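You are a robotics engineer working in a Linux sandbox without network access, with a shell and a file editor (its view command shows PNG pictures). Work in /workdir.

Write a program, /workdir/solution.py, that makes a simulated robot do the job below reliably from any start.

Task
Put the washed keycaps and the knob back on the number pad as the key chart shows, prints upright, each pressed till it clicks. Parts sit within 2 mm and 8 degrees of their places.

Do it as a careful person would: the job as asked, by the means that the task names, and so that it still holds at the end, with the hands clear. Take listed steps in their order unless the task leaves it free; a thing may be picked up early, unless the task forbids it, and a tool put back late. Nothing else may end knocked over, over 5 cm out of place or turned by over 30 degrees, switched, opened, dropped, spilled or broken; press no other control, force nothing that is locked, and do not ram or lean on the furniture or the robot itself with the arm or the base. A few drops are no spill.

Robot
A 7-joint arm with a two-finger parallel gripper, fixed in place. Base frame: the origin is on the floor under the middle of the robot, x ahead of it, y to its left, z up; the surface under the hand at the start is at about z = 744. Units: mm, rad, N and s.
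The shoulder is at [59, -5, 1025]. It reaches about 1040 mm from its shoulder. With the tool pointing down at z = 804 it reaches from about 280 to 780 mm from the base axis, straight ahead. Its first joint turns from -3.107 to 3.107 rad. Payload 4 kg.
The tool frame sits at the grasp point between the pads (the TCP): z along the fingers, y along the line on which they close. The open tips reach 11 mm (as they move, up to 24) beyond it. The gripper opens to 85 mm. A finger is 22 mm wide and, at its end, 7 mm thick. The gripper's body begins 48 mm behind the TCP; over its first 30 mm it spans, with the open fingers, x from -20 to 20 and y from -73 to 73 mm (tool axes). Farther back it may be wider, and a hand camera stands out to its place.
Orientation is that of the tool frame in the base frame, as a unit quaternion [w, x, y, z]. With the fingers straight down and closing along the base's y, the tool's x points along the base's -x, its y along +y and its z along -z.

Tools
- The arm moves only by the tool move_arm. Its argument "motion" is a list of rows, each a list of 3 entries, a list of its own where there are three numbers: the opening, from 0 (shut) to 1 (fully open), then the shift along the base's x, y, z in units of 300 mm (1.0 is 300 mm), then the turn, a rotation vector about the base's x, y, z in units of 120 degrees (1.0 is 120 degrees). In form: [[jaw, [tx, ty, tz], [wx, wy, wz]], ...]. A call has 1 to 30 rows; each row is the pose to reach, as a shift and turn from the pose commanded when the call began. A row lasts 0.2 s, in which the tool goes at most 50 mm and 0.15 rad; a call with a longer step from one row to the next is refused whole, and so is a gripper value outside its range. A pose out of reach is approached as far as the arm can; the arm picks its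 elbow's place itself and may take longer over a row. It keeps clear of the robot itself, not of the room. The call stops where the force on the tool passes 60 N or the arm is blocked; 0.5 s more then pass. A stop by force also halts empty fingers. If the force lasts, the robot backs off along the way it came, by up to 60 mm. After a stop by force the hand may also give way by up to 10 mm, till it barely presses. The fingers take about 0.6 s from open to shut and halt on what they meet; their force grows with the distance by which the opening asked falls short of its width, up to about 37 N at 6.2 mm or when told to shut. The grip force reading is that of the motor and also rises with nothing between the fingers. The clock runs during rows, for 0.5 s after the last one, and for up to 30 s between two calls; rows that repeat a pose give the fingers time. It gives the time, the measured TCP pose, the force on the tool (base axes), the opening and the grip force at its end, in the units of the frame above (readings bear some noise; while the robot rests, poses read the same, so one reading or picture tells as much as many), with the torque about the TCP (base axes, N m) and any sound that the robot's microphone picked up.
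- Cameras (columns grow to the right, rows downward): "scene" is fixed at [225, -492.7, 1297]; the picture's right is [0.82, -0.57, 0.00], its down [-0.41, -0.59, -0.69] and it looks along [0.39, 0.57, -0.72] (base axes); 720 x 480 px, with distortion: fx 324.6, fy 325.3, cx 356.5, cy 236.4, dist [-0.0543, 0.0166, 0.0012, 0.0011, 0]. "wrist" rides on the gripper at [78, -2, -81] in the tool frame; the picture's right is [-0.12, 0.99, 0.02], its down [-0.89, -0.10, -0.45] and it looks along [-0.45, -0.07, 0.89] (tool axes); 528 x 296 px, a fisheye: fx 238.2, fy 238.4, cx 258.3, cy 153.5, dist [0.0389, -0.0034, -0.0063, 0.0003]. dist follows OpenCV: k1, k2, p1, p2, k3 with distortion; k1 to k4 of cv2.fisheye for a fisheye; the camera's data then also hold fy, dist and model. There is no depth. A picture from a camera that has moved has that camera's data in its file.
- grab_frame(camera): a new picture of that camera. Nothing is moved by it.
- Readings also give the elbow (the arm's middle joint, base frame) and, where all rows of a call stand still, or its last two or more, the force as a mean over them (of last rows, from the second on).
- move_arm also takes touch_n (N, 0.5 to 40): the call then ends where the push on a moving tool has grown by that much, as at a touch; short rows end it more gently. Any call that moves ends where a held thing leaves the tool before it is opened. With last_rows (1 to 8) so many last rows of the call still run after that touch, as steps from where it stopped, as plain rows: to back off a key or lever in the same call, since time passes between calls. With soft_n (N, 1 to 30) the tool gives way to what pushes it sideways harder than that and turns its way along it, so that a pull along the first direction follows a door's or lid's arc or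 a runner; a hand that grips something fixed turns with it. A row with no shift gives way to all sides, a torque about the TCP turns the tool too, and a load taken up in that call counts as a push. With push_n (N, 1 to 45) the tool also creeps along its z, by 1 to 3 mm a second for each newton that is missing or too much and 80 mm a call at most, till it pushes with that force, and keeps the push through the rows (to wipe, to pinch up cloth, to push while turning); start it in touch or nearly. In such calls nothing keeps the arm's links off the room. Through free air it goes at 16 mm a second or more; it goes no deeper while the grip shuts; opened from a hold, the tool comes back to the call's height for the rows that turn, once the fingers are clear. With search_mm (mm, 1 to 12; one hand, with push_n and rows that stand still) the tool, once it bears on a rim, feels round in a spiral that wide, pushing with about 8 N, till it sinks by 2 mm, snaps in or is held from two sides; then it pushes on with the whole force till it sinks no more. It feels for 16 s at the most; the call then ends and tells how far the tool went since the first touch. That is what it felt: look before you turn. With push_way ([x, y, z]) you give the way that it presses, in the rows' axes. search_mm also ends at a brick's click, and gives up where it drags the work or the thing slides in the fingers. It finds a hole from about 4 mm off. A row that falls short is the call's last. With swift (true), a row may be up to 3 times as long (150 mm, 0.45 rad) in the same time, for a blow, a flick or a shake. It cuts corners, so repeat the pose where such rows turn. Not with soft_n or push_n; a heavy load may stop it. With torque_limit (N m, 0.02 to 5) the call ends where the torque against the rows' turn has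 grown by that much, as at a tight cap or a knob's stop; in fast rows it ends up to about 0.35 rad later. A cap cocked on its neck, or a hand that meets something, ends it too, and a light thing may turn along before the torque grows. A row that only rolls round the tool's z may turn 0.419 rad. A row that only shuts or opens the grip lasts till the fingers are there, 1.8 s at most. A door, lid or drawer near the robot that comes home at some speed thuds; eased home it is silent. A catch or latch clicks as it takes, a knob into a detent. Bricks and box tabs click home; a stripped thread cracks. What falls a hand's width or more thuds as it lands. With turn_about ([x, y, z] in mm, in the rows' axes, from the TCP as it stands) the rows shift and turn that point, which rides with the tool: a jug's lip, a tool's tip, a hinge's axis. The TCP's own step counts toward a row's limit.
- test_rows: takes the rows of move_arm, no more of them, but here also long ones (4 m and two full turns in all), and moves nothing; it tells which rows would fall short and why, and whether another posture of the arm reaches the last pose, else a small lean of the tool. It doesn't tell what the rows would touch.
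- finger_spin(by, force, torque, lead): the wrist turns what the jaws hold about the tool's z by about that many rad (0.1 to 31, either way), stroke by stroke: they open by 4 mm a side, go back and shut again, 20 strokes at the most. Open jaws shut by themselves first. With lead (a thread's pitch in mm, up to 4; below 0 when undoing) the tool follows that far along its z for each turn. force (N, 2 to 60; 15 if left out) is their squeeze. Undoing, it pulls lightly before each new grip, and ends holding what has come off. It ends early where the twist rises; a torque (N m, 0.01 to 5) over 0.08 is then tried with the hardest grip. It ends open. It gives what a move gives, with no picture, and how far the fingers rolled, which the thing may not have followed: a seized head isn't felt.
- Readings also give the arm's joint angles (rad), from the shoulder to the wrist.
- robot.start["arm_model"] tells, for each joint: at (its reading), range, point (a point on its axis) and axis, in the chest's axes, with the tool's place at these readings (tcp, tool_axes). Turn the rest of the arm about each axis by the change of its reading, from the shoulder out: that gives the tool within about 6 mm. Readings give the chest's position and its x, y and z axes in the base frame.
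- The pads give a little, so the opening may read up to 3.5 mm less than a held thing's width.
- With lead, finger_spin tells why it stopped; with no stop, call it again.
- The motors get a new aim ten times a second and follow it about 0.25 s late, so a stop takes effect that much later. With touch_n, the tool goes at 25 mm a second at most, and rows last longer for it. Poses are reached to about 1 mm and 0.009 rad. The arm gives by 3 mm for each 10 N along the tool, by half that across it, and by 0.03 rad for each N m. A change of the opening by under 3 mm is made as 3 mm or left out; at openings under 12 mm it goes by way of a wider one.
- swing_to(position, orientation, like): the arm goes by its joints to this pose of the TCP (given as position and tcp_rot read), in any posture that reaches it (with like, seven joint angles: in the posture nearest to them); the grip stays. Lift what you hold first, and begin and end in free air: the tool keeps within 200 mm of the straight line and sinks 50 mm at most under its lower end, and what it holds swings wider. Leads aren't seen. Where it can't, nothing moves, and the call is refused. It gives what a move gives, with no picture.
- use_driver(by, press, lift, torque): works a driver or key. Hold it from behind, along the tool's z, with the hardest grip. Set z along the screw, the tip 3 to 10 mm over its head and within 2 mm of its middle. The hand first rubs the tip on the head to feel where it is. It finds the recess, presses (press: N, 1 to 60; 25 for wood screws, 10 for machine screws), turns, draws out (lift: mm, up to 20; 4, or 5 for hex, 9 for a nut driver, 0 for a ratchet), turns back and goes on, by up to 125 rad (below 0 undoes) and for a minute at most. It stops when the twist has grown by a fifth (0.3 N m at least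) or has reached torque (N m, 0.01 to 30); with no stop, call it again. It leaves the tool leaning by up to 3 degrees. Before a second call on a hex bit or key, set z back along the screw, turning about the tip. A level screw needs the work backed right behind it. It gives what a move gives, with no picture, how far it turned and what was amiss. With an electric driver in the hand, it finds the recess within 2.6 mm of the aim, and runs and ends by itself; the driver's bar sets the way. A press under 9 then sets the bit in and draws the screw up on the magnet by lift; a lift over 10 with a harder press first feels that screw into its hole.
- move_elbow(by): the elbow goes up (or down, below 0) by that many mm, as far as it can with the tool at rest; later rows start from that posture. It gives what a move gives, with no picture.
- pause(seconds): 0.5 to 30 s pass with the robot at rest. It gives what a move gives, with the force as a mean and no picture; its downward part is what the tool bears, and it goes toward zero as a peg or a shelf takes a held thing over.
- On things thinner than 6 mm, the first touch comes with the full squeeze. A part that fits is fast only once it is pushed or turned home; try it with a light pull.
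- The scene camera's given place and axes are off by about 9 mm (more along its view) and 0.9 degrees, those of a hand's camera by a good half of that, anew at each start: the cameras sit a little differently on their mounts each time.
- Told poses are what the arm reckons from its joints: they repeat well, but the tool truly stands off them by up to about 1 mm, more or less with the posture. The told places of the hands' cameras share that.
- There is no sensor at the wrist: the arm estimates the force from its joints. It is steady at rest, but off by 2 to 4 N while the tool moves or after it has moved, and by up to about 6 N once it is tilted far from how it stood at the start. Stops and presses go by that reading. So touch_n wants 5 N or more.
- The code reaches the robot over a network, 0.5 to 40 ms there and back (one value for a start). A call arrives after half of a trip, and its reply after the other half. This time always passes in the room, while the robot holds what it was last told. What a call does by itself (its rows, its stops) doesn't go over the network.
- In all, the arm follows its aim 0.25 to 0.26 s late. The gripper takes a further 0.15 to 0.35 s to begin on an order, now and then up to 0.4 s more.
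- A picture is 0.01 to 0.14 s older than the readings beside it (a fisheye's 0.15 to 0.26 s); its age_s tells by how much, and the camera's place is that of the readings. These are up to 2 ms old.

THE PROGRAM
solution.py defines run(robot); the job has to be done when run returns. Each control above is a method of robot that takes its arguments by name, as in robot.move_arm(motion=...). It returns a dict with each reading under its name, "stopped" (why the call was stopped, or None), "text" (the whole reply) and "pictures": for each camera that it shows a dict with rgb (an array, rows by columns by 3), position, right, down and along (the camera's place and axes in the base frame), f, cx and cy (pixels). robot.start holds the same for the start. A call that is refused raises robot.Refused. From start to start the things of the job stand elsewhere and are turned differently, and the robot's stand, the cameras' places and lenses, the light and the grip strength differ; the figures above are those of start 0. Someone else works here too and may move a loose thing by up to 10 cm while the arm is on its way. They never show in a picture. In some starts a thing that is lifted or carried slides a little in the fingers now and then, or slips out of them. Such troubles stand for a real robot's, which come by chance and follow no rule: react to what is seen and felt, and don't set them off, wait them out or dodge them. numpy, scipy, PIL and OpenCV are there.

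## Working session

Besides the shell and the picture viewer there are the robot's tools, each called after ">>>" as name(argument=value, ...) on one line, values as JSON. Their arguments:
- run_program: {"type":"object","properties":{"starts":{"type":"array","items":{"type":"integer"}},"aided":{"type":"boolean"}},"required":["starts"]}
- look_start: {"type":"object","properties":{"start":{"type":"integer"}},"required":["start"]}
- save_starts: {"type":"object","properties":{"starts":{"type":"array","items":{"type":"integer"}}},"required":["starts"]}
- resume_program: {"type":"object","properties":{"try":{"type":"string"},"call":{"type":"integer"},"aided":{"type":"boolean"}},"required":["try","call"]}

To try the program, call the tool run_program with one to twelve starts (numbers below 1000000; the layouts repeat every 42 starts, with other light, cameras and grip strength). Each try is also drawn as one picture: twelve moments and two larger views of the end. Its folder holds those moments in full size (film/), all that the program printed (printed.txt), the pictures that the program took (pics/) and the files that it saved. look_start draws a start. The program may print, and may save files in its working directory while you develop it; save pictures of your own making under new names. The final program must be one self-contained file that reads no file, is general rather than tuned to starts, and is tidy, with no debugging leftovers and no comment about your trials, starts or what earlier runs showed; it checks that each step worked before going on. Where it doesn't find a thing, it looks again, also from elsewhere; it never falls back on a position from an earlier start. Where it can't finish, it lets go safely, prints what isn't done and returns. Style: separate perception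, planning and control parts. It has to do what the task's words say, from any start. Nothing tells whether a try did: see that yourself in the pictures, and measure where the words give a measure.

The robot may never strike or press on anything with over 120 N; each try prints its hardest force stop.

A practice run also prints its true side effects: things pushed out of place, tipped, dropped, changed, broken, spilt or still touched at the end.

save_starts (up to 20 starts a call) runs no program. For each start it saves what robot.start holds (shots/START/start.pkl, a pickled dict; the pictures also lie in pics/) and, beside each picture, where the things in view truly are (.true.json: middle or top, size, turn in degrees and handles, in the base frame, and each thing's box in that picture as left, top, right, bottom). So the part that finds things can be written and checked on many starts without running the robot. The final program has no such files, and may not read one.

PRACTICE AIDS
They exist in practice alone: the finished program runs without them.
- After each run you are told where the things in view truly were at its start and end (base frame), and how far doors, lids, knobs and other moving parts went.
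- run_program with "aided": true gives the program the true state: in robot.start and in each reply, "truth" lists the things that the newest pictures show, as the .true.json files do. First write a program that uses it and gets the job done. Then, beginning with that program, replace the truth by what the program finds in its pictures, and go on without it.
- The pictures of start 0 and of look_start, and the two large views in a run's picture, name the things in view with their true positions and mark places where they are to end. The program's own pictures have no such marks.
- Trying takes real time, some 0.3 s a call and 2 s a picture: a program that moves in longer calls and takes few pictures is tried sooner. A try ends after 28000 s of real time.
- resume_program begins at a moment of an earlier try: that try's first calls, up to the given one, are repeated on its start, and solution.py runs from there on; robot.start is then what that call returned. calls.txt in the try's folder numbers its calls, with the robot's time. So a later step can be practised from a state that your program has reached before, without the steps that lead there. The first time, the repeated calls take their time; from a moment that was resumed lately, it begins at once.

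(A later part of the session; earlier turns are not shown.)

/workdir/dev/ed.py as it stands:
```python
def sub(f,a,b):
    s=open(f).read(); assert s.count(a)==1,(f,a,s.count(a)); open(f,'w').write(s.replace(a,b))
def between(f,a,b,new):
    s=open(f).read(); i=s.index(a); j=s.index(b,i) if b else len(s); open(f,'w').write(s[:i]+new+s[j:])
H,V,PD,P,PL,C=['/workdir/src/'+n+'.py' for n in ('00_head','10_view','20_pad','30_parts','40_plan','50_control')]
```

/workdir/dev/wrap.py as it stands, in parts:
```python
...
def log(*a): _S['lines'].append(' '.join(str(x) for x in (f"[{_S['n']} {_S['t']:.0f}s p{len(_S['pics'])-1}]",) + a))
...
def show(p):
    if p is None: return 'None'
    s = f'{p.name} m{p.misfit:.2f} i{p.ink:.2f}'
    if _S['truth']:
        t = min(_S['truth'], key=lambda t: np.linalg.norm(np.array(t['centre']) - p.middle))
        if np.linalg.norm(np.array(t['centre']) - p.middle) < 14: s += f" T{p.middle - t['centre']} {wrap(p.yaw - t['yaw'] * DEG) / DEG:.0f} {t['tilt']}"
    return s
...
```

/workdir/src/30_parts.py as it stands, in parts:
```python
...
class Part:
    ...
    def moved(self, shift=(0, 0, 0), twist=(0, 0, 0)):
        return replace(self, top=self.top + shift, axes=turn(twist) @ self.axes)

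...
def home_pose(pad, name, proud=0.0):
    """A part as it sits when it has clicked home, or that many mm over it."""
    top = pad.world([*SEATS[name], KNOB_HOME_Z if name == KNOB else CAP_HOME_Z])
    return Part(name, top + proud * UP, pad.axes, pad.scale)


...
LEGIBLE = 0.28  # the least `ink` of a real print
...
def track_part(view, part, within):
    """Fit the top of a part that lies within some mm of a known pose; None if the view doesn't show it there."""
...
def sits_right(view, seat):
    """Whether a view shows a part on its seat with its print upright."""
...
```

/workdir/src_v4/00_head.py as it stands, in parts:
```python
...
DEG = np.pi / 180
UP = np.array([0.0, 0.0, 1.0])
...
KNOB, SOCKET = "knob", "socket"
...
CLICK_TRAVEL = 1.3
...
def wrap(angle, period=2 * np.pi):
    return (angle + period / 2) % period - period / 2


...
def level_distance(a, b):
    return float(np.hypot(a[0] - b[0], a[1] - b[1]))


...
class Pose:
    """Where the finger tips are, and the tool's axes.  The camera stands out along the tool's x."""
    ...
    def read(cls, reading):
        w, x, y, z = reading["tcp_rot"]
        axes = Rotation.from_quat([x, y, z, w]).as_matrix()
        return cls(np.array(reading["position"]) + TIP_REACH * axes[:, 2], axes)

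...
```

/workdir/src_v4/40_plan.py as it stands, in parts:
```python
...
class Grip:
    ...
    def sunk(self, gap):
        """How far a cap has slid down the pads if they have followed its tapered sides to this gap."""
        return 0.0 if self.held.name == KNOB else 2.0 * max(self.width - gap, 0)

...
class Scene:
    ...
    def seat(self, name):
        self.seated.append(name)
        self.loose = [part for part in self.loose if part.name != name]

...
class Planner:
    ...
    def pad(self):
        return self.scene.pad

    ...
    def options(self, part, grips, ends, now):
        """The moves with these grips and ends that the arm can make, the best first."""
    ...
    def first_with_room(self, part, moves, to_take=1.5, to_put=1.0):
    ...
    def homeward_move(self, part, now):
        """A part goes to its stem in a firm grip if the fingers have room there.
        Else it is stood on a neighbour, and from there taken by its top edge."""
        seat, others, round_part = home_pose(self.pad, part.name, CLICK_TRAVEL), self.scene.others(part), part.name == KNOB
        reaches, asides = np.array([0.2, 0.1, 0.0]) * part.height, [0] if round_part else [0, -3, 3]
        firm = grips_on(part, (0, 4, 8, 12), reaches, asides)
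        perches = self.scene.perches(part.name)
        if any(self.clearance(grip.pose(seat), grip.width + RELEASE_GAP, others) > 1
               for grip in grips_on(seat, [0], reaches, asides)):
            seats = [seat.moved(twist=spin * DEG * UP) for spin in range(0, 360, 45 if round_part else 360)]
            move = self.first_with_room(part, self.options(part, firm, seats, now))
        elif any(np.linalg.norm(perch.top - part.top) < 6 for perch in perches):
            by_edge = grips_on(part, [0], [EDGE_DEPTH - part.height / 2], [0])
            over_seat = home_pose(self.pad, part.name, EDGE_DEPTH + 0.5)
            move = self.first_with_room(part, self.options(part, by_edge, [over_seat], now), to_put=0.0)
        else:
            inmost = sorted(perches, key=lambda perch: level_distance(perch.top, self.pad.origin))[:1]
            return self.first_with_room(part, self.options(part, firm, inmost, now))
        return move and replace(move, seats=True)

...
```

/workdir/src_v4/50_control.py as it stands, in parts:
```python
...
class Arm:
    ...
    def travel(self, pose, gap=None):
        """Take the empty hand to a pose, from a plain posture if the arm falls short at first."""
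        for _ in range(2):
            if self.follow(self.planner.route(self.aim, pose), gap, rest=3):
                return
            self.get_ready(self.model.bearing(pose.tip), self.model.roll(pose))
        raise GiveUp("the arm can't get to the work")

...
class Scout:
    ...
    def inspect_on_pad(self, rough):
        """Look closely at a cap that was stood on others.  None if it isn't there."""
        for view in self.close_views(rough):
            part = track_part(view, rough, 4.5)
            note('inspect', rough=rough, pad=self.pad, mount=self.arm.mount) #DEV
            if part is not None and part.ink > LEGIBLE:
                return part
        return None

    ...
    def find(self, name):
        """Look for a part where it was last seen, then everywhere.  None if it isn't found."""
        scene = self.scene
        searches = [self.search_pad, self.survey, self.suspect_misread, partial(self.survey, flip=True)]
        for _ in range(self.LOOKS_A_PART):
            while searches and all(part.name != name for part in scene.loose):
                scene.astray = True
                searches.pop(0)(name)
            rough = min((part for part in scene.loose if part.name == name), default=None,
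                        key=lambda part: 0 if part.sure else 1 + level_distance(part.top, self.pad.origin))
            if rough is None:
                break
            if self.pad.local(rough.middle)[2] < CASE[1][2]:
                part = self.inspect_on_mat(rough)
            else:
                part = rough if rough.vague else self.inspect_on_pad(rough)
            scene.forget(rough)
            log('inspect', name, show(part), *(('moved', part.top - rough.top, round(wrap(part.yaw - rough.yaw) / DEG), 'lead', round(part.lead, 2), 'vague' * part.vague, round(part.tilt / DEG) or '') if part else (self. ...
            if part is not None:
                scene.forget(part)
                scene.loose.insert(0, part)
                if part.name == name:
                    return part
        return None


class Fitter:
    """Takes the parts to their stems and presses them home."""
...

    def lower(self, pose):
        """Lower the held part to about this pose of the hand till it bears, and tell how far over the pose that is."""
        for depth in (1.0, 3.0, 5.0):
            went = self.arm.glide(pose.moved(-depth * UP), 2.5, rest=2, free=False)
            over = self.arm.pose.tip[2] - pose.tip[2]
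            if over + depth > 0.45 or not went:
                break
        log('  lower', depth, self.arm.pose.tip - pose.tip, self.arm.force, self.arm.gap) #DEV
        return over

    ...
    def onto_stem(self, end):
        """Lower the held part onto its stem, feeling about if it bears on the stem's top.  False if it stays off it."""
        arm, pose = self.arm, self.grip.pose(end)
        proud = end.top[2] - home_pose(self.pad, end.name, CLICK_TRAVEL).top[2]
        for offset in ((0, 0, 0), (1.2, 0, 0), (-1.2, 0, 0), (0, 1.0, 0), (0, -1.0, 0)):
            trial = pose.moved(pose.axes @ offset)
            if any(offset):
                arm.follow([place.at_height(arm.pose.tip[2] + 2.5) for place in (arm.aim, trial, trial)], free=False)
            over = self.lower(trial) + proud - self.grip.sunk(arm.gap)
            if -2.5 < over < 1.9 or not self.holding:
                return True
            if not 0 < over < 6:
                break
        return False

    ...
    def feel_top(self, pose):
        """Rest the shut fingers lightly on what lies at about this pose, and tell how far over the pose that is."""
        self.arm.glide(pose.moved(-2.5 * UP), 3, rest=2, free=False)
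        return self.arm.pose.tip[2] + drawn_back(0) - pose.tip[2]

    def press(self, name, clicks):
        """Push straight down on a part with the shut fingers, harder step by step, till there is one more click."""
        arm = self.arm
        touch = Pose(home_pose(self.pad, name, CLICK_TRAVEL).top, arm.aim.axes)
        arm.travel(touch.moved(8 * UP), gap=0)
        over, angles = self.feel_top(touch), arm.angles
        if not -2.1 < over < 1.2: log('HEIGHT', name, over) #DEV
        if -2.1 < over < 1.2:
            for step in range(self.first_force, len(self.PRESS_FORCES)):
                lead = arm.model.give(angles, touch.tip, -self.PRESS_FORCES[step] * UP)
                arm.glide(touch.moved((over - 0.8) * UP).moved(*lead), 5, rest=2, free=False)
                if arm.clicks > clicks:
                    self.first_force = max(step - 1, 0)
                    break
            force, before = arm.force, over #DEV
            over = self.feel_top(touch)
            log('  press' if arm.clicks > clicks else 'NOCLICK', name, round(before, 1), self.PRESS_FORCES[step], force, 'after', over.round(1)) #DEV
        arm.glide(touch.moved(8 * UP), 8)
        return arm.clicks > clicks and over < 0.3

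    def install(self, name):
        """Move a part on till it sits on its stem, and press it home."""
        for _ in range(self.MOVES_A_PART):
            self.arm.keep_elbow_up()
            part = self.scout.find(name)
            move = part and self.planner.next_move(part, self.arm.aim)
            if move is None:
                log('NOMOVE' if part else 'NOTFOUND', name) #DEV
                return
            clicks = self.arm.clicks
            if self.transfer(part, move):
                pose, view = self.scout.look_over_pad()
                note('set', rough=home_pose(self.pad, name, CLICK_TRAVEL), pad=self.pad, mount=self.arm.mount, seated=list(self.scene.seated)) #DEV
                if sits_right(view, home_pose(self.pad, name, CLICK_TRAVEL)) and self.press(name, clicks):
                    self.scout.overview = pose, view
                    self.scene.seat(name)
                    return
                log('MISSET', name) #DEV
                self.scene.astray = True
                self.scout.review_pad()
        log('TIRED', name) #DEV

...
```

```bash
cd /workdir && sed -n 165,240p src/50_control.py; cat src/30_parts.py | cut -c1-200
```

```text
    def calibrate_camera(self, first_view, roll):
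        """Look at the stems from all sides and solve for the pad and the camera's mount."""
        middle = self.pad.world(STEM_Z * UP)
        bearing = self.model.bearing(middle)
        self.pad_views = [first_view] + [
            self.arm.look_at(middle, bearing + share * roll, height=height, lean=lean * DEG, pixel=pixel)
            for share, height, lean, pixel in self.PAD_VIEWS]
        solved = calibrate(self.pad_views, self.pad)
        if solved is not None:
            self.scene.pad, self.arm.mount = solved
        return solved is not None

    def touch_mat(self, near):
        """Feel how much higher the mat is than it was seen; None if the fingers meet it far from there."""
        arm, spot = self.arm, self.planner.free_spot(near, self.scene.loose)
        pose = Pose.of(spot, self.model.bearing(spot) + arm.side * np.pi / 2)
        arm.travel(pose.moved(10 * UP), gap=0)
        for depth in (-2, 3, 7):
            arm.glide(pose.moved(-depth * UP), 2.5, rest=2, free=False)
            if arm.pose.tip[2] > arm.aim.tip[2] + 1.5:
                break
        error = arm.pose.tip[2] + drawn_back(0) - spot[2]
        log('touch', error, arm.force) #DEV
        return error if abs(error) < 5.5 else None

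    def level_by_touch(self):
        """Settle the mat's height, and with it how far along the tool the camera sits."""
        for x in (0, 90, -90):
            error = self.touch_mat(self.pad.world([x, -90, 0]))
            solved = error is not None and calibrate(self.pad_views, self.pad, self.pad.origin[2] + error)
            if solved:
                self.scene.pad, self.arm.mount = solved
                self.scene.loose = [part.moved(error * UP) for part in self.scene.loose]
                return
        raise GiveUp("the mat isn't at the height at which it was seen")

    def along_mat(self, flip=False):
        """The heading along the mat that is nearer to the hand's, or the other one."""
        return self.pad.yaw + np.pi * ((self.arm.side > 0) != flip)

    def look_over_pad(self, flip=False):
        view = self.arm.look_at(self.pad.world([0, 10, STEM_Z]), self.along_mat(flip), gap=0, height=75, pixel=(0, 82))
        return self.arm.aim, view

    def review_pad(self):
        """Look at the pad as in the overview.  If it has been shifted, the scene and the overview follow it."""
        pose, old = self.overview
        self.arm.travel(pose, gap=0)
        view = self.arm.look()
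        bare = [name for name in self.scene.missing if name != KNOB]
        in_place = len(match_stems(view, self.pad.stems(bare), 2.5)[0])
        in_place += sum(sits_right(view, home_pose(self.pad, name)) for name in self.scene.seated[:6])
        if in_place > 4:
            return view
        pad = find_pad(view, self.pad.origin[2], bare)
        log('SHIFTED', in_place, pad) #DEV
        if pad is None or level_distance(pad.origin, self.pad.origin) < 1:
            raise GiveUp("the number pad isn't where it was")
        spin = pad.axes @ self.pad.axes.T
        old.place, old.axes = pad.origin + spin @ (old.place - self.pad.origin), spin @ old.axes
        self.overview = Pose(pad.origin + spin @ (pose.tip - self.pad.origin), spin @ pose.axes), old
        self.scene.pad = replace(pad, scale=self.pad.scale)
        return self.review_pad()

    def check_seated(self):
        """Look at the seated parts, from both sides if need be; one that doesn't sit right is missing again."""
        doubtful = self.scene.seated
        for flip in (False, True):
            if doubtful:
                view = self.look_over_pad(flip)[1]
                note('final', rough=None, pad=self.pad, mount=self.arm.mount, seated=list(self.scene.seated)) #DEV
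                doubtful = [name for name in doubtful if not sits_right(view, home_pose(self.pad, name))]
                if doubtful: log('DOUBT', doubtful) #DEV
        self.scene.seated = [name for name in self.scene.seated if name not in doubtful]

    # ---- the loose parts ----
@dataclass
class Part:
    """A cap or the knob: the middle of its top and its axes (x to the print's right, y to its top, z out)."""
    name: str
    top: np.ndarray
    axes: np.ndarray
    scale: float
    misfit: float = 0.0  # the share of its pixels' variance that the model leaves unexplained
    ink: float = 0.0  # log of the factor by which the print lowers that share
    lead: float = 1.0  # log of the factor by which the next best reading is worse
    vague: bool = False  # it is only known where it lies, not how

    @property
    def sure(self):
        return not self.vague and self.lead > 0.2 and self.misfit < 0.25

    @property
    def yaw(self):
        return float(np.arctan2(self.axes[1, 0] - self.axes[0, 1], self.axes[0, 0] + self.axes[1, 1]))

    @property
    def tilt(self):
        return float(np.arccos(np.clip(self.axes[2, 2], -1, 1)))

    @property
    def height(self):
        return (KNOB_HEIGHT if self.name == KNOB else CAP_HEIGHT) * self.scale

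    @property
    def middle(self):
        return self.top - self.axes[:, 2] * self.height / 2

    @property
    def side_tilt(self):
        """Its tilt when it lies on a side."""
        return np.pi / 2 + np.arctan((self.size(self.height) - self.size(0))[0] / 2 / self.height)

    def size(self, depth):
        """Its widths along its x and y at some depth under its top."""
        if self.name == KNOB:
            return np.interp(depth, [0, self.height], [KNOB_TOP, KNOB_FOOT]) * np.full(2, self.scale)
        side = np.interp(depth, [0, self.height], [CAP_TOP, CAP_FOOT])
        return (side + (np.array(KEY_CHART[self.name][2:]) - 1) * PITCH) * self.scale

    def ring(self, depth):
        """The corners of its outline at some depth under its top, counterclockwise."""
        if self.name == KNOB:
            corners = np.array([way(angle)[:2] for angle in np.arange(16) * np.pi / 8])
        else:
            corners = np.array([[1, -1], [1, 1], [-1, 1], [-1, -1]])
        return self.top + corners * self.size(depth) / 2 @ self.axes[:, :2].T - depth * self.axes[:, 2]

    def corners(self):
        return np.vstack([self.ring(0), self.ring(self.height)])

    def faces(self):
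        """The corners of its top and foot, and of its sides, counterclockwise as seen from outside."""
        top, foot = self.ring(0), self.ring(self.height)
        return np.stack([top, foot[::-1]]), np.stack([top, foot, np.roll(foot, -1, 0), np.roll(top, -1, 0)], 1)

    def distance(self, points):
        """How near these points come to it; below 0 if one is inside."""
        local = (points - self.top) @ self.axes
        half = self.size(-local[:, 2:]) / 2
        return least_distance(np.c_[abs(local[:, :2]) - half, abs(local[:, 2] + self.height / 2) - self.height / 2])

    def moved(self, shift=(0, 0, 0), twist=(0, 0, 0)):
        return replace(self, top=self.top + shift, axes=turn(twist) @ self.axes)

    def resting(self, spot, axes):
        """The same part with these axes, its middle over a spot and its lowest corner level with it."""
        part = replace(self, top=spot + axes[:, 2] * self.height / 2, axes=axes)
        return part.moved((spot[2] - part.corners()[:, 2].min()) * UP)


def home_pose(pad, name, proud=0.0):
    """A part as it sits when it has clicked home, or that many mm over it."""
    top = pad.world([*SEATS[name], KNOB_HOME_Z if name == KNOB else CAP_HOME_Z])
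    return Part(name, top + proud * UP, pad.axes, pad.scale)


@lru_cache(maxsize=None)
def print_image(name, blur_tenths):
    """A cap's print at ten pixels a mm, with the middle of the top at (100, 100) and its y along the rows."""
    image = np.zeros((804, 804), np.uint8)
    width, strokes = PRINTS[name]
    for stroke in strokes.split("|"):
        points = np.array([point.split(",") for point in stroke.split()], float)
        curve = CubicSpline(np.linspace(0, 1, len(points)), points)(np.linspace(0, 1, 60))
        cv2.polylines(image, [np.int32(np.round(curve * 40 + 401.5))], False, 255, round(width * 40))
    image = cv2.resize(image.astype(np.float32) / 255, (201, 201), interpolation=cv2.INTER_AREA)
    return cv2.GaussianBlur(image, (0, 0), blur_tenths)


class Patch:
    """The pixels around a part.  A pose is judged by how well flat faces and ink explain the steps between them."""
    BLUR = 0.75
    STEP = 3
    POWER = 1.5

    def __init__(self, view, points, margin):
        self.view = view
        inside = view.outline(points)
        self.pixel_mm = np.linalg.norm(points.mean(0) - view.place) / view.focal[0]
        near = (cv2.distanceTransform(np.uint8(~inside), cv2.DIST_L2, 3) <= margin / self.pixel_mm) & view.clear
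        whole = cv2.contourArea(cv2.convexHull(np.float32(view.project(points))))
        self.shown = (inside & view.clear).sum() / max(whole, inside.sum(), 1)
        pixels = np.argwhere(near)[:, ::-1]
        self.rays = view.rays(pixels)
        x, y = ((pixels - view.project(points.mean(0))) * self.pixel_mm / 10).T
        self.ramps = np.stack([np.ones_like(x), x, y, x * x, x * y, y * y], 1)
        index = np.where(near, np.cumsum(near).reshape(near.shape) - 1, -1)
        pairs = np.hstack([[grid[self.STEP:].ravel(), grid[:-self.STEP].ravel()] for grid in (index, index.T)])
        self.pairs = pairs[:, pairs.min(0) >= 0]
        self.steps = self._steps(100 / self.POWER * ((view.rgb[near].astype(float) + 5) / 100) ** self.POWER)

    def _steps(self, values):
        return values[self.pairs[0]] - values[self.pairs[1]]

    def _cover(self, faces):
        """How much of each pixel each face covers; nothing if it is turned away."""
        spokes = faces - self.view.place
        normals = np.cross(np.roll(spokes, -1, 1), spokes)
        normals *= self.view.focal[0] / self.BLUR / np.linalg.norm(normals, axis=-1, keepdims=True)
        between_opposite_edges = np.maximum(sum(np.split(ndtr(normals @ self.rays.T), 2, axis=1)) - 1, 0)
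        return (between_opposite_edges.prod(1) if faces.shape[1] == 4 else between_opposite_edges.min(1)).T

    def _mark(self, name, middle, part):
        rays, eye = self.rays @ part.axes, (self.view.place - middle) @ part.axes
        spots = (eye[:2] + rays[:, :2] * abs(eye[2] / np.maximum(abs(rays[:, 2:]), 0.05))) / part.scale * 10 + 100
        return ndimage.map_coordinates(print_image(name, round(self.BLUR * self.pixel_mm * 10)), spots.T[::-1], order=1)

    def layers(self, part, inked):
        ends, sides = (self._cover(faces) for faces in part.faces())
        if (self.view.place - part.top) @ part.axes[:, 2] < 0:
            ink = ends[:, 1] * (self._mark(SOCKET, part.top - part.height * part.axes[:, 2], part) if inked else 0)
        else:
            ink = ends[:, 0] * (self._mark(part.name, part.top, part) if inked and part.name != KNOB else 0)
        end = ends.sum(1, keepdims=True)
        body = end + sides.sum(1, keepdims=True)
        return np.hstack([ink[:, None], end * self.ramps, sides, body * self.ramps[:, 1:], self.ramps[:, 1:]])

    def misses(self, part, inked=True):
        """What the layers leave unexplained when each has its best colour."""
        layers = self._steps(self.layers(part, inked))
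        paints = np.linalg.solve(layers.T @ layers + 0.3 * np.eye(layers.shape[1]), layers.T @ self.steps)
        return (self.steps - layers @ paints).ravel()

    def error(self, part, inked=True):
        return float(np.mean(self.misses(part, inked) ** 2))


def fit_part(patches, part, inked=True, rounds=8):
    """Shift and turn a part on its level till it best explains the patches."""
    def misses(pose):
        return np.concatenate([patch.misses(pose, inked) for patch in patches])

    def stepped(amounts):
        return part.moved(at_height(amounts, 0), amounts[2] / 10 * UP)

    now = misses(part)
    for _ in range(rounds):
        slopes = np.stack([(misses(stepped(nudge)) - now) / 0.03 for nudge in 0.03 * np.eye(3)], 1)
        step = -np.linalg.solve(slopes.T @ slopes + np.eye(3), slopes.T @ now)
        step /= max(1.0, abs(step).max())
        tried = [(pose, misses(pose)) for pose in (stepped(step), stepped(2.5 * step))]
        pose, then = min(tried, key=lambda option: option[1] @ option[1])
        if then @ then >= now @ now:
            break
        part, now = pose, then
        if abs(step).max() < 0.01:
            break
    contrast = sum(np.sum(patch.steps ** 2) for patch in patches)
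    blank = np.concatenate([patch.misses(part, inked=False) for patch in patches])
    return replace(part, misfit=float(now @ now / contrast), ink=float(np.log(blank @ blank / (now @ now))))


GOLDEN = -0.75  # the knob is less blue than this
LEGIBLE = 0.28  # the least `ink` of a real print


def disc(width):
    return cv2.getStructuringElement(cv2.MORPH_ELLIPSE, (width, width))


def seen_from_above(view, mask, grid):
    steep = np.linalg.norm((grid - view.place)[..., :2], axis=-1) < 1.3 * (view.place[2] - grid[..., 2])
    return (view.sample(mask, grid) > 0.99) & steep


def part_sized(mask, grid):
    """The patches of a mask that may be a part or two, each as its points of the grid."""
    labels, count = ndimage.label(ndimage.binary_opening(mask, disc(7)))
    blobs = [grid[labels == label] for label in range(1, count + 1)]
    return [blob for blob in blobs if 120 < len(blob) < 1800]


def find_blobs(view, pad, middle, half):
    """Patches whose colour stands out from the mat or table around them."""
    grid = level_grid(at_height(middle, pad.origin[2] + CAP_HEIGHT / 2), half, 1.0)
    bodies = [pad.world(box_points(box, 25)) for box in PAD_BOXES] + [home_pose(pad, name).corners() for name in SEATS]
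    usable = view.clear & ~np.any([view.outline(body) for body in bodies], axis=0)
    seen = seen_from_above(view, usable, grid) & (abs(pad.inside_mat(grid)) > 7) & (pad.local(grid)[..., 1] < MAT_Y[1])
    blueness = view.sample(view.blueness(), grid)
    extremes = np.indices(seen.shape).sum(0) % 2 * 18 - 9  # they cancel in a median
    blobs = []
    for surface in (seen & (pad.inside_mat(grid) > 0), seen & (pad.inside_mat(grid) < 0)):
        ground = cv2.medianBlur(np.uint8(np.clip(np.where(surface, blueness, extremes) * 80 + 128, 0, 255)), 71) / 80 - 1.6
        blobs += part_sized(ndimage.binary_fill_holes((abs(blueness - ground) > 0.17) & surface), grid)
    return blobs


def find_changes(old, new, pad):
    """Patches on and around the pad in which two views from the same place differ, the largest first."""
    grid = level_grid(pad.world([0, 15, KEY_FIELD[1][2]]), 110, 1.0)
    seen = seen_from_above(old, old.clear, grid) & seen_from_above(new, new.clear, grid)
    before, after = (np.log(view.sample(cv2.GaussianBlur(view.rgb, (0, 0), 0.8), grid) + 25) for view in (old, new))
    after -= np.median((after - before)[seen], axis=0)
    beyond = np.maximum(after - cv2.dilate(before, disc(3)), cv2.erode(before, disc(3)) - after)
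    vanished = np.maximum(before - cv2.dilate(after, disc(3)), cv2.erode(after, disc(3)) - before)
    changed = (np.maximum(beyond, vanished).max(-1) > 0.13) & seen
    return sorted(part_sized(ndimage.binary_fill_holes(ndimage.binary_closing(changed, disc(9))), grid), key=len)[::-1]


def long_way(blob):
    """A blob's variance along its longest direction, and that direction's angle."""
    spread, directions = np.linalg.eigh(np.cov(blob[:, :2].T))
    return spread[1], np.arctan2(directions[1, 1], directions[0, 1])


def vague_part(name, view, blob, floor_z, scale):
    """A part that stands for a blob, turned as the blob's edges run."""
    down, across = np.gradient(ndimage.gaussian_filter(view.sample(view.rgb.mean(-1), level_grid(blob.mean(0), 11, 0.5)), 1))
    slopes = across + 1j * down
    yaw = np.angle(np.sum(slopes ** 4 / (abs(slopes) ** 2 + 1))) / 4
    part = Part(name, blob.mean(0), np.eye(3), scale, vague=True)
    if np.ptp(part.size(0)) > 1:
        yaw = long_way(blob)[1] + part.size(0).argmax() * np.pi / 2
    middle = view.on_level(view.project(blob.mean(0)), floor_z + part.height / 2)
    return part.resting(at_height(middle, floor_z), turn_z(yaw))


def best_fit(patches, parts, **how):
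    return min((fit_part(patches, part, **how) for part in parts), key=lambda fit: fit.misfit)


def read_print(patch, shapes):
    """Try each print each way round on the fitted shapes, and return the best reading."""
    readings = []
    for shape, name, quarter in product(shapes, KEY_CHART, range(4)):
        part = replace(shape, name=name, axes=shape.axes @ turn_z(quarter * np.pi / 2))
        if np.allclose(np.roll(part.size(0), quarter), shape.size(0)):
            readings.append(part)
    fits = [fit_part([patch], part, rounds=4) for part in sorted(readings, key=patch.error)[:6]]
    best, second = sorted(fits, key=lambda fit: fit.misfit)[:2]
    return replace(best, lead=float(np.log(second.misfit / best.misfit)))


def looks_golden(view, mask):
    return mask.any() and np.percentile(view.blueness()[mask], 30) < GOLDEN


def identify(view, blob, pad):
    """The upright part that explains a blob on the mat; None if none does or the view cuts it off."""
    def shape(name, yaws):
        parts = [home_pose(pad, name).resting(at_height(blob.mean(0), pad.origin[2]), turn_z(yaw)) for yaw in yaws]
        return best_fit([patch], parts, inked=False)

    patch = Patch(view, blob, 3.0)
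    spread, direction = long_way(blob)
    if spread < 75 and looks_golden(view, view.outline(blob)):
        part = shape(KNOB, [0])
    else:
        shapes = [shape("5", np.array([0, 30, 60]) * DEG)] if spread < 75 else []
        part = read_print(patch, shapes + ([shape("0", [direction])] if spread > 50 else []))
    overturned = part.resting(at_height(part.top, pad.origin[2]), part.axes @ FINGERS_DOWN)
    overturned = fit_part([patch], overturned, rounds=4)
    upright = overturned.ink < LEGIBLE or overturned.misfit > part.misfit
    likely = part.misfit < 0.5 and (part.name == KNOB or part.ink > LEGIBLE)
    return part if upright and likely and Patch(view, part.corners(), 0).shown > 0.93 else None


def parts_of(view, blob, pad):
    """The upright parts in a blob: one, or one at either end if two lie side by side."""
    parts = [identify(view, blob, pad)]
    if parts[0] is None:
        blob = blob[np.argsort(blob @ way(long_way(blob)[1]))]
        ends = [end[:area] for area in (300, 620) for end in (blob, blob[::-1]) if len(blob) > area + 200]
        parts = [identify(view, end, pad) for end in ends]
    return sorted((part for part in parts if part is not None), key=lambda part: -part.misfit)


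def resting_pose(patches, rough, pad):
    """How a part lies on the mat, on whichever face."""
    spot = at_height(rough.middle, pad.origin[2])
    leans = [(0, 0, 0), (np.pi, 0, 0), (rough.side_tilt, 0, 0), (0, rough.side_tilt, 0)]
    fits = [replace(rough, vague=False).resting(spot, turn_z(yaw * DEG) @ rough.axes @ turn(lean))
            for lean in leans for yaw in range(0, 360, 30)]
    fits = sorted((fit_part(patches[:1], fit, rounds=5) for fit in fits), key=lambda fit: fit.misfit)
    part = best_fit(patches, fits[:16])
    if part.name == KNOB and part.tilt > 3 and part.ink < LEGIBLE:
        part = fit_part(patches, part.resting(at_height(part.top, spot[2]), np.eye(3)))
    return part


def weigh_sightings(views, sightings, sought, pad):
    """What doubtful sightings at one place are, by all views: the upright part that was read there, or the part
    sought on some face.  The result is vague if neither fits well, and None if nothing does."""
    rough = replace(sightings[0], name=sought, vague=True)
    rough = rough.resting(at_height(rough.top, pad.origin[2]), rough.axes)
    patches = [Patch(view, np.vstack([rough.corners(), sightings[0].corners()]), 6.0) for view in views]
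    patches = [patch for patch in patches if patch.shown > 0.9]
    if not patches:
        return None
    part = best_fit(patches, [resting_pose(patches, rough, pad)] + [part for part in sightings if not part.vague])
    log('resting', show(part), round(part.tilt / DEG), pad.local(rough.top)) #DEV
    return part if part.misfit < 0.4 else rough if part.misfit < 0.8 else None


def track_part(view, part, within):
    """Fit the top of a part that lies within some mm of a known pose; None if the view doesn't show it there."""
    patch = Patch(view, part.ring(0), within + 0.7)
    if patch.shown < 0.8:
        return None
    shifts = level_grid(np.zeros(3), within, 0.75).reshape(-1, 3)
    part = min((part.moved(shift) for shift in shifts), key=patch.error)
    for _ in range(2):
        part = fit_part([Patch(view, part.ring(0), 0.7)], part)
    if part.name == KNOB:
        return part if looks_golden(view, view.outline(part.corners())) else None
    return part if part.misfit < 0.3 and part.ink > LEGIBLE else None


def sits_right(view, seat):
    """Whether a view shows a part on its seat with its print upright."""
    seen = track_part(view, seat, 1.5)
    log('  set', show(seen), *(((seen.top - seat.top)[:2], round(wrap(seen.yaw - seat.yaw) / DEG, 1)) if seen else ())) #DEV
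    if seen is None or level_distance(seen.top, seat.top) > 3:
        return False
    return seat.name == KNOB or abs(wrap(seen.yaw - seat.yaw)) < 7 * DEG
```

```bash
cd /workdir && cat src/10_view.py src/20_pad.py; cat dev/build.py dev/wrap.py dev/ed.py dev/hook_drop.py dev/ev2.sh dev/fin.py; wc src/prints.txt; head -c 1200 src/prints.txt
```

```text
# ======================================================================================================
# Perception
# ======================================================================================================

class View:
    """A picture with its camera.  `mount` corrects the told place and axes (shift and turn in camera axes)."""

    def __init__(self, picture, mount=(0.0,) * 6):
        self.rgb = np.asarray(picture["rgb"], np.float32)
        self.focal = np.array([picture["f"], picture.get("fy", picture["f"])])
        self.middle = np.array([picture["cx"], picture["cy"]])
        self.dist = np.asarray(picture.get("dist", np.zeros(5)), float)
        self.fisheye = picture.get("model") == "fisheye"
        self.told_place = np.asarray(picture["position"], float)
        axes = np.array([picture["right"], picture["down"], picture["along"]], float).T
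        self.told_axes = Rotation.from_matrix(axes).as_matrix()
        self.clear = np.ones(self.rgb.shape[:2], bool)
        self.correct(mount)

    def correct(self, mount):
        self.place = self.told_place + self.told_axes @ np.asarray(mount[:3])
        self.axes = self.told_axes @ turn(mount[3:])
        return self

    def in_axes_of(self, pose):
        self.place, self.axes = pose.local(self.place), pose.axes.T @ self.axes
        return self

    def _stretch(self, square):
        k = self.dist
        if self.fisheye:
            return 1 + square * (k[0] + square * (k[1] + square * (k[2] + square * k[3])))
        square = np.minimum(square, 3.0)
        return 1 + square * (k[0] + square * (k[1] + square * k[4]))

    def project(self, points):
        local = (np.asarray(points, float) - self.place) @ self.axes
        off_axis = np.hypot(local[..., 0], local[..., 1]) + 1e-9
        if self.fisheye:
            radius = np.minimum(np.arctan2(off_axis, local[..., 2]), 1.45)
        else:
            radius = off_axis / np.maximum(local[..., 2], 1.0)
        radius = radius * self._stretch(radius ** 2)
        return local[..., :2] * (radius / off_axis)[..., None] * self.focal + self.middle

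    def rays(self, pixels):
        flat = (np.asarray(pixels, float) - self.middle) / self.focal
        seen = np.linalg.norm(flat, axis=-1) + 1e-9
        radius = seen
        for _ in range(8):
            radius = seen / self._stretch(np.minimum(radius ** 2, 2.1))
        angle = radius if self.fisheye else np.arctan(radius)
        return np.concatenate([flat * (np.sin(angle) / seen)[..., None], np.cos(angle)[..., None]], -1) @ self.axes.T

    def on_level(self, pixels, z):
        rays = self.rays(pixels)
        return self.place + rays * ((z - self.place[2]) / np.minimum(rays[..., 2], -1e-3))[..., None]

    def sample(self, image, points):
        """The values of an image of this view at a grid of points; 0 outside the picture."""
        pixels = np.clip(self.project(points), -99, 9999).astype(np.float32)
        return cv2.remap(image.astype(np.float32), pixels[..., 0], pixels[..., 1], cv2.INTER_LINEAR)

    def outline(self, points):
        """The mask of the pixels that a convex body covers."""
        corners = cv2.convexHull(np.int32(np.round(self.project(points) * 16)))
        return cv2.fillConvexPoly(np.zeros(self.clear.shape, np.uint8), corners, 1, shift=4) > 0

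    def hide_hand(self, pose, gap):
        """Leave out the pixels that show the hand or lie outside the lens's circle."""
        rows, columns = np.indices(self.clear.shape)
        self.clear = np.hypot(columns - self.middle[0], rows - self.middle[1]) < 0.47 * self.clear.shape[1]
        for points in hand_blocks(round(gap, 1)):
            self.clear &= ~ndimage.binary_dilation(self.outline(pose.world(points)), iterations=2)
        return self

    def blueness(self, blur=1.0):
        smooth = cv2.GaussianBlur(self.rgb, (0, 0), blur)
        return np.log((smooth[..., 2] + 4) / (smooth[..., 0] + 4))


def level_grid(middle, half, step):
    ticks = np.arange(-half, half + step / 2, step)
    x, y = np.meshgrid(ticks, ticks)
    return np.stack([x, y, np.zeros_like(x)], -1) + middle


def guess_pad_places(view, step=5.0):
    """Where the pad may be, the likeliest first: the widest gap in each large blue patch at table height."""
    grid = level_grid((ROUGH_TABLE_Z + 10) * UP, 1150, step)
    blueness = view.sample(view.blueness() + 9, grid) - 9
    guesses = []
    for level in np.arange(-0.2, 0.8, 0.1):
        blue = ndimage.binary_opening(blueness > level, iterations=2)
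        labels, count = ndimage.label(blue)
        for label in range(1, count + 1):
            patch = labels == label
            if not 30000 < patch.sum() * step ** 2 < 260000:
                continue
            outline = cv2.convexHull(np.argwhere(patch)[:, ::-1].astype(np.int32))
            hull = cv2.fillConvexPoly(np.zeros(blue.shape, np.uint8), outline, 1) > 0
            depth = ndimage.gaussian_filter(ndimage.distance_transform_edt(hull & ~blue) * step, 3)
            has_gap = 20 < depth.max() < 60
            place = grid[np.unravel_index(depth.argmax(), depth.shape)] if has_gap else grid[hull].mean(0)
            if 300 < np.hypot(*place[:2]) < 900:
                merit = np.median(blueness[patch]) + 2 * patch.sum() / hull.sum() + has_gap * depth.max() / 30
                guesses.append((merit, at_height(place, ROUGH_TABLE_Z)))
    places = []
    for _, place in sorted(guesses, key=lambda guess: -guess[0]):
        if all(level_distance(place, other) > 80 for other in places):
            places.append(place)
    return places


@dataclass
class Pad:
    """The number pad: the point on the mat under the middle of its keys, its turn and its scale."""
    origin: np.ndarray
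    yaw: float
    scale: float

    @property
    def axes(self):
        return turn_z(self.yaw)

    def world(self, points):
        return np.asarray(points, float) * self.scale @ self.axes.T + self.origin

    def local(self, points):
        return (np.asarray(points, float) - self.origin) @ self.axes / self.scale

    def inside_mat(self, points):
        """How far inside the mat's rim points lie."""
        x, y = np.moveaxis(self.local(points)[..., :2], -1, 0)
        return np.min([x - MAT_X[0], MAT_X[1] - x, y - MAT_Y[0], MAT_Y[1] - y], axis=0)

    def beside_case(self, point):
        """How far from the pad's case a point lies, seen from above."""
        return max(box_distance(at_height(self.local(point), 0), CASE), 0)

    def stems(self, names=KEY_CHART):
        return self.world(np.reshape([(*SEATS[name], STEM_Z) for name in names], (-1, 3)))


def red_spots(view):
    """The middles of the small red spots in a view, in pixels."""
    smooth = cv2.GaussianBlur(view.rgb, (0, 0), 0.7)
    red = (smooth[..., 0] - smooth[..., 1:].max(-1)) / (smooth[..., 0] + 10)
    cast = cv2.medianBlur(np.uint8(np.clip(red * 200 + 100, 0, 255)), 25) / 200 - 0.5
    red = (red - cast) / (1 - cast) * view.clear
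    labels, count = ndimage.label(red > 0.3)
    sizes = np.bincount(labels.ravel(), minlength=count + 1)
    cut = set(labels[~ndimage.binary_erosion(view.clear, iterations=2)])
    chosen = [label for label in range(1, count + 1) if 4 <= sizes[label] <= 250 and label not in cut]
    weight = np.clip((red - 0.15) / 0.3, 0, 1)
    middles = ndimage.center_of_mass(weight, ndimage.grey_dilation(labels, 3), chosen)
    return np.reshape(middles, (-1, 2))[:, ::-1]


def find_pad(view, mat_z, bare=KEY_CHART):
    """Match the pattern of the bare stems to the red spots of one view; None if it isn't there."""
    spots = view.on_level(red_spots(view), mat_z + STEM_Z) @ [1, 1j, 0]
    model = np.array([complex(*SEATS[name]) for name in bare])
    best, best_merit = None, max(0.65 * len(bare), 6.5)
    for a, b in np.argwhere(np.triu(abs(abs(spots[:, None] - spots) / PITCH - 1) < 0.25)):
        for i, j in np.argwhere(abs(abs(model[:, None] - model) - PITCH) < 0.1):
            factor = (spots[b] - spots[a]) / (model[j] - model[i])
            misses = abs((model - model[i])[:, None] * factor + spots[a] - spots)
            merit = np.clip(1 - (misses.min(1) / 6) ** 2, 0, 1).sum()
            if merit > best_merit:
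                found = misses.min(1) < 6
                best, best_merit = np.polyfit(model[found], spots[misses.argmin(1)[found]], 1), merit
    if best is None:
        return None
    return Pad(np.array([best[1].real, best[1].imag, mat_z]), float(np.angle(best[0])), abs(best[0]))


def match_stems(view, stems, within):
    """Which of these stems the view shows within some mm of where they are expected, and at which pixels."""
    pixels = red_spots(view)
    if not len(pixels) or not len(stems):
        return np.zeros(0, int), np.zeros((0, 2))
    misses = np.linalg.norm(stems[:, None] - view.on_level(pixels, stems[0, 2]), axis=-1)
    found = np.flatnonzero(misses.min(1) < within)
    return found, pixels[misses.argmin(1)[found]]


def calibrate(views, pad, felt_z=None):
    """Solve for the pad and the hand camera's mount together; None if the views disagree.

    Each view may stand a little off its told place.  `felt_z` is the mat's height as the fingers found it.
    """
    sightings = []
    for view in views:
        rough = find_pad(view, pad.origin[2])
        if rough is not None:
            sightings.append((view, *match_stems(view, rough.stems(), 3.0)))
    if len(sightings) < len(views) - 2:
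        return None

    def misses(x):
        stems, mount, strays = Pad(x[:3], x[3], x[4]).stems(), x[5:11], x[11:].reshape(-1, 3)
        seen = [(view.correct(mount).project(stems[found] + stray) - pixels).ravel() / 0.15
                for (view, found, pixels), stray in zip(sightings, strays)]
        felt = [] if felt_z is None else [(x[2] - felt_z) / 0.05]
        return np.concatenate(seen + [mount[:3] / 8, mount[3:] / (0.8 * DEG), strays.ravel() / 0.3, felt])

    first = np.r_[pad.origin, pad.yaw, pad.scale, np.zeros(6 + 3 * len(sightings))]
    result = least_squares(misses, first, loss="soft_l1", f_scale=2, x_scale="jac")
    log('calib', len(sightings), result.x[:3], round(result.x[3] / DEG, 2), round(result.x[4], 4), result.x[5:8], result.x[8:11] / DEG, 'res', np.percentile(abs(result.fun), 90).round(2), abs(result.x[11:]).max().round(2)) #DEV
    if np.percentile(abs(result.fun), 90) > 5 or abs(result.x[11:]).max() > 2.5:
        return None
    return Pad(result.x[:3], result.x[3], result.x[4]), result.x[5:11]


import sys,glob,re
def source(dev=True):
    s=''.join(open(f).read() for f in sorted(glob.glob('/workdir/src/[0-9]*.py')))
    s=s.replace('#PRINTS\n',open('/workdir/src/prints.txt').read()+'\n')
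    if not dev: s=''.join(l for l in s.splitlines(True) if '#DEV' not in l)
    return s.rstrip()+'\n'
if __name__=='__main__':
    dev='final' not in sys.argv
    s=source(dev)
    if dev: s+=open('/workdir/dev/wrap.py').read()+''.join(open(f).read() for f in sys.argv[1:])
    open('/workdir/solution.py','w').write(s); compile(s,'s','exec')


import pickle, copy, time, traceback, dataclasses
np.set_printoptions(suppress=True, precision=1, linewidth=250)
_S = dict(t=0, n=0, pic=None, notes=[], pics=[], truth=None, lines=[])
def _plain(v): return ('DC', type(v).__name__, copy.deepcopy(v.__dict__)) if dataclasses.is_dataclass(v) else copy.deepcopy(v)
def log(*a): _S['lines'].append(' '.join(str(x) for x in (f"[{_S['n']} {_S['t']:.0f}s p{len(_S['pics'])-1}]",) + a))
def note(tag, **k): _S['notes'].append((tag, len(_S['pics']) - 1, {a: _plain(b) for a, b in k.items()}))
def show(p):
    if p is None: return 'None'
    s = f'{p.name} m{p.misfit:.2f} i{p.ink:.2f}'
    if _S['truth']:
        t = min(_S['truth'], key=lambda t: np.linalg.norm(np.array(t['centre']) - p.middle))
        if np.linalg.norm(np.array(t['centre']) - p.middle) < 14: s += f" T{p.middle - t['centre']} {wrap(p.yaw - t['yaw'] * DEG) / DEG:.0f} {t['tilt']}"
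    return s
class _Robot:
    def __init__(s, r): s.r = r; s.start = r.start; s.Refused = r.Refused; s.last = r.start
    def __getattr__(s, name):
        def f(**k):
            r = getattr(s.r, name)(**k); _S['n'] += 1
            if 'position' in r: s.last = r; _S['t'] = r['t']
            if r.get('heard') not in (None, 'snap'): log('HEARD', r['heard'])
            if name == 'grab_frame':
                _S['truth'] = r.get('truth')
                _S['pics'].append((r['pictures'][k['camera']], {a: s.last[a] for a in ('position', 'tcp_rot', 'finger_gap', 'joint angles', 't')}, r.get('truth')))
            return r
        return f
_run = run
def run(robot):
    t0 = time.process_time()
    try: _run(_Robot(robot))
    except Exception: log('CRASH', traceback.format_exc())
    log('cpu', round(time.process_time() - t0))
    open('log.txt', 'w').write('\n'.join(_S['lines']) + '\n')
    import collections; print(dict(collections.Counter(l.split()[3] for l in _S['lines'] if l.split()[3].isupper())), *[l[-400:] for l in _S['lines'] if 'CRASH' in l])
    pickle.dump((_S['pics'], _S['notes']), open('data.pkl', 'wb'))
def sub(f,a,b):
    s=open(f).read(); assert s.count(a)==1,(f,a,s.count(a)); open(f,'w').write(s.replace(a,b))
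def between(f,a,b,new):
    s=open(f).read(); i=s.index(a); j=s.index(b,i) if b else len(s); open(f,'w').write(s[:i]+new+s[j:])
H,V,PD,P,PL,C=['/workdir/src/'+n+'.py' for n in ('00_head','10_view','20_pad','30_parts','40_plan','50_control')]


# practice only: let go of parts on purpose, to exercise the recovery
_rng = {}
_dropped = set()
_carry = Fitter.carry
def _drop_carry(self, end):
    grip = self.grip
    rng = _rng.setdefault('r', np.random.default_rng(int(abs(self.pad.origin[1]) * 1000)))
    if end.name not in _dropped and self.pad.beside_case(end.top) == 0:
        _dropped.add(end.name)
        if rng.random() < DROP_P or end.name == KNOB:
            poses = self.planner.laden_route(self.arm.aim, grip.pose(end).moved(8 * UP))
            want = rng.choice([0, 0, rng.uniform(0, 14), rng.uniform(0, 14), rng.uniform(14, 120)])
            if want:
                k = max(2, next(i for i, p in enumerate(poses) if self.pad.beside_case(p.tip) < want))
                fine = self.planner.line(poses[k - 1], poses[k], 1)
                path = poses[:k] + [next((p for p in fine if self.pad.beside_case(p.tip) < want), fine[0]).moved(rng.uniform(-6, 6, 3) * [1, 1, 0])]
            else:
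                ks = [i for i, p in enumerate(poses) if self.pad.beside_case(p.tip) == 0 and p.tip[2] > self.planner.travel_z - 1]
                k = rng.choice(ks); path = poses[:k] + [poses[k].moved(rng.uniform(-9, 9, 3) * [1, 1, 0])]
            self.arm.follow(path)
            self.arm.set_gap(self.arm.gap + 12); self.arm.glide(self.arm.aim.moved(20 * UP), 15)
            log('DROP', end.name, self.pad.local(self.arm.pose.tip)); self.scene.astray = True; self.grip = None
            return False
    return _carry(self, end)
Fitter.carry = _drop_carry
DROP_P = 0.4
#!/bin/bash
# per-part story of parts that had an upper-case event, compact
python3 - "$@" <<'P'
import sys,glob,re
for a in sys.argv[1:]:
    a,*names=a.split('=');r,s=(a.split(':')+['*'])[:2]
    for d in sorted(glob.glob(f'/workdir/runs/{int(r):03d}_start{s}')):
        cur=None;bl={}
        for l in open(d+'/log.txt'):
            m=re.search(r'\] inspect (\S+) ',l)
            if m: cur=m.group(1)
            bl.setdefault(cur,[]).append(l.rstrip())
        for n,ls in bl.items():
            if names and n not in names[0].split(','): continue
            ev=[l for l in ls if re.search(r'\] [A-Z]{4}',l)]
            if not ev: continue
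            if not names:
                print(d.split('/')[-1],n,'ok' if any('  press' in l for l in ls[-2:]) else 'FAIL','takes',sum('  take' in l for l in ls),' '.join(l.split()[3] for l in ev)); continue
            for l in ls:
                if re.search(r'\]   (lower)',l): continue
                l=re.sub(r'^\[\d+ \d+s ','[',l)
                if '  take' in l: l=l[:l.rindex('[')]
                print(l[:135])
P
# rectified final views with the offsets of the parts
exec(open('/workdir/dev/off.py').read())
ims=[]
for d in [d for r in sys.argv[1:] for d in sorted(glob.glob(f'runs/{int(r):03d}_*'))]:
    run=d[6:8]+':'+d[14:]; pics,notes=load(run)
    t,i,n=[x for x in notes if x[0]=='final'][-1]; v=view_of(pics[i],n['mount']); pad=n['pad']
    H={k:home_pose(pad,k) for k in SEATS}; S={k:track_part(v,H[k],2.25) for k in SEATS}
    ok=[k for k in KEY_CHART if S[k]]
    a=np.array([complex(*SEATS[k]) for k in ok]); b=np.array([complex(*pad.local(S[k].top)[:2]) for k in ok]); f=np.polyfit(a,b,1)
    y=np.array([wrap(S[k].yaw-pad.yaw)-np.angle(f[0]) for k in ok])/DEG
    print(run,'lacks',[k for k in S if not S[k]],'pad shift %.1f %.1f turn %.1f'%(f[1].real,f[1].imag,np.angle(f[0])/DEG),'res %.1f'%abs(np.polyval(f,a)-b).max(),'yaw %.1f'%y[abs(y).argmax()],ok[abs(y).argmax()],'knob',S[KNOB] and np.round(complex(*pad.local(S[KNOB].top)[:2])-np.polyval(f,complex(*SEATS[KNOB])),1))
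    x,yy=np.meshgrid(np.arange(-52,52,.42),np.arange(92,-62,-.42)); im=v.sample(v.rgb,pad.world(np.stack([x,yy,0*x+32],-1))).astype(np.uint8)
    cv2.putText(im,run,(3,14),0,.5,(255,255,0)); ims.append(im)
sheet(ims,6)
  26  192 1976 src/prints.txt
# Each print as pen strokes on the cap's top: the pen's width, and curves through points x,y.
PRINTS = {
    "Num": (0.8, "-5.7,-1.6 -5.7,1.7|-5.4,1.8 -3.4,-1.5|-3,-1.6 -3,1.7|-1.5,0.8 -1.6,-0.9 -1,-1.5 0.4,-1.2|"
                 "0.4,0.9 0.6,-1.4|2,0.7 2.1,-1.5|2.1,0.4 3.1,0.8 3.7,0.1 3.8,-1.6|3.8,0.3 5.1,0.8 5.6,0.2 5.6,-1.6"),
    "/": (1.3, "0.7,4.4 -0.9,-3.8"),
    "x": (1.4, "-2.6,3.5 2.5,-1.6|-2.6,-1.7 2.6,3.5"),
    "-": (1.3, "-3.1,1.9 3,1.9"),
    "+": (1.4, "-3,0.9 2.9,0.9|-0.1,3.9 0,-2.1"),
    "Enter": (0.9, "-5.7,-1.3 -5.8,1.3|-5.8,1.3 -4,1.5|-5.9,0 -4,0|-5.7,-1.3 -3.8,-1.4|-2.5,0.6 -2.4,-1.4|"
                   "-2.4,0.1 -1.3,0.6 -0.8,0.2 -0.8,-1.4|0.8,1.2 0.6,-0.7 1.1,-1.4|0.1,0.6 1.2,0.6|2,-0.1 3.6,0.2|"
                   "3.8,-0.1 2.7,0.6 2,-0.4 2.8,-1.3 3.5,-1.3|4.9,0.6 5,-1.4|4.8,-0.1 5.8,0.6"),
    ".": (3.2, "0,-3.1 0,-3.1"),
    "0": (1.5, "0.1,4.2 1.8,3.1 2.2,0.5 1.9,-2.3 -0.1,-3.6|0.1,4.2 -1.9,3.2 -2.2,0.5 -1.9,-2.3 -0.1,-3.6"),
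    "1": (1.4, "0.4,4.4 0.2,-3.4|-2.3,-3.6 2.7,-3.6|-0.3,4.2 -2.2,3.2"),
    "2": (1.4, "-2.3,3 0.5,4.2 2.2,2.4 0.5,-0.1 -1.1,-1.3 -2.6,-3.6|-2.6,-3.5 2.5,-3.6"),
    "3": (1.5, "-2.3,3.1 0.3,4.2 2.1,2.8 0.8,0.6 -0.4,0.4|-0.4,0.4
```

```bash
cd /workdir && cat > /tmp/e.py <<'E'
exec(open('/workdir/dev/ed.py').read())
sub(PL,'''            move = self.first_with_room(part, self.options(part, firm, seats, now))
''','''            moves = self.options(part, firm, seats, now)
            move = (round_part and self.first_with_room(part, moves, to_put=3.0)) or self.first_with_room(part, moves)
''')
sub(C,'''    def lower(self, pose):
        """Lower the held part to about this pose of the hand till it bears, and tell how far over the pose that is."""
        for depth in (1.0, 3.0, 5.0):
''','''    def lower(self, pose, deepest=5):
        """Lower the held part to about this pose of the hand till it bears, and tell how far over the pose that is."""
        for depth in range(1, deepest + 1, 2):
''')
sub(C,'''            over = self.lower(trial) + proud - self.grip.sunk(arm.gap)
''','''            over = self.lower(trial, deepest) + proud - self.grip.sunk(arm.gap)
''')
sub(C,'''        for offset in ((0, 0, 0), (1.2, 0, 0),''','''        deepest = 1 if proud > 1 else 5  # fingers on a cap's top edge are just over its neighbours
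        for offset in ((0, 0, 0), (1.2, 0, 0),''')
sub(C,'''            if part is not None and part.ink > LEGIBLE:
                return part
''','''            if part is not None:
                return part
''')
between(P,'def sits_right','', '''def seen_on_seat(view, seat):
    """The part as a view shows it on its seat; None unless it is there with its print upright."""
    seen = track_part(view, seat, 1.5)
    log('  set', show(seen), *(((seen.top - seat.top)[:2], round(wrap(seen.yaw - seat.yaw) / DEG, 1)) if seen else ())) #DEV
    if seen is None or level_distance(seen.top, seat.top) > 3:
        return None
    if seat.name == KNOB:
        return replace(seen, axes=seat.axes)
    return seen if abs(wrap(seen.yaw - seat.yaw)) < 7.5 * DEG else None


''')
sub(C,'''sum(sits_right(view, home_pose(self.pad, name)) for name in self.scene.seated[:6])''','''sum(bool(seen_on_seat(view, home_pose(self.pad, name))) for name in self.scene.seated[:6])''')
sub(C,'''if not sits_right(view, home_pose(self.pad, name))]''','''if not seen_on_seat(view, home_pose(self.pad, name))]''')
sub(C,'''                if sits_right(view, home_pose(self.pad, name, CLICK_TRAVEL)) and self.press(name, clicks):
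''','''                seen = seen_on_seat(view, home_pose(self.pad, name, CLICK_TRAVEL))
                if seen and self.press(seen, clicks):
''')
between(C,'    def press(self, name, clicks):','        if not -2.1 < over < 1.2: log','''    def square_up(self, part, touch):
        """Rest the fingers on a part and turn it straight under them; tell how far over this pose they then are."""
        askew = wrap(part.yaw - self.pad.yaw)
        first = touch.moved(twist=askew * UP) if abs(askew) > 2 * DEG else touch
        self.arm.travel(first.moved(8 * UP), gap=0)
        if first is not touch:
            log('SQUARE', part.name, round(askew / DEG, 1)) #DEV
            self.feel_top(first)
        return self.feel_top(touch)

    def press(self, part, clicks):
        """Push straight down on a part with the shut fingers, harder step by step, till there is one more click."""
        arm, name = self.arm, part.name
        touch = Pose(home_pose(self.pad, name, CLICK_TRAVEL).top, arm.aim.axes)
        over, angles = self.square_up(part, touch), arm.angles
''')
E
python3 /tmp/e.py && cat > dev/hook_yaw.py <<'E'


# practice only: set caps askew on purpose
_onto = Fitter.onto_stem
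_k = [0]
def _askew(self, end):
    _k[0] += 1
    a = [5, -5, 3.5, -3.5][_k[0] % 4]
    log('  askew', a)
    return _onto(self, end.moved(twist=a * DEG * UP))
Fitter.onto_stem = _askew
E
python3 dev/build.py dev/hook_yaw.py && grep -n "sits_right" -r src dev | head
```

```text
(no output)
```

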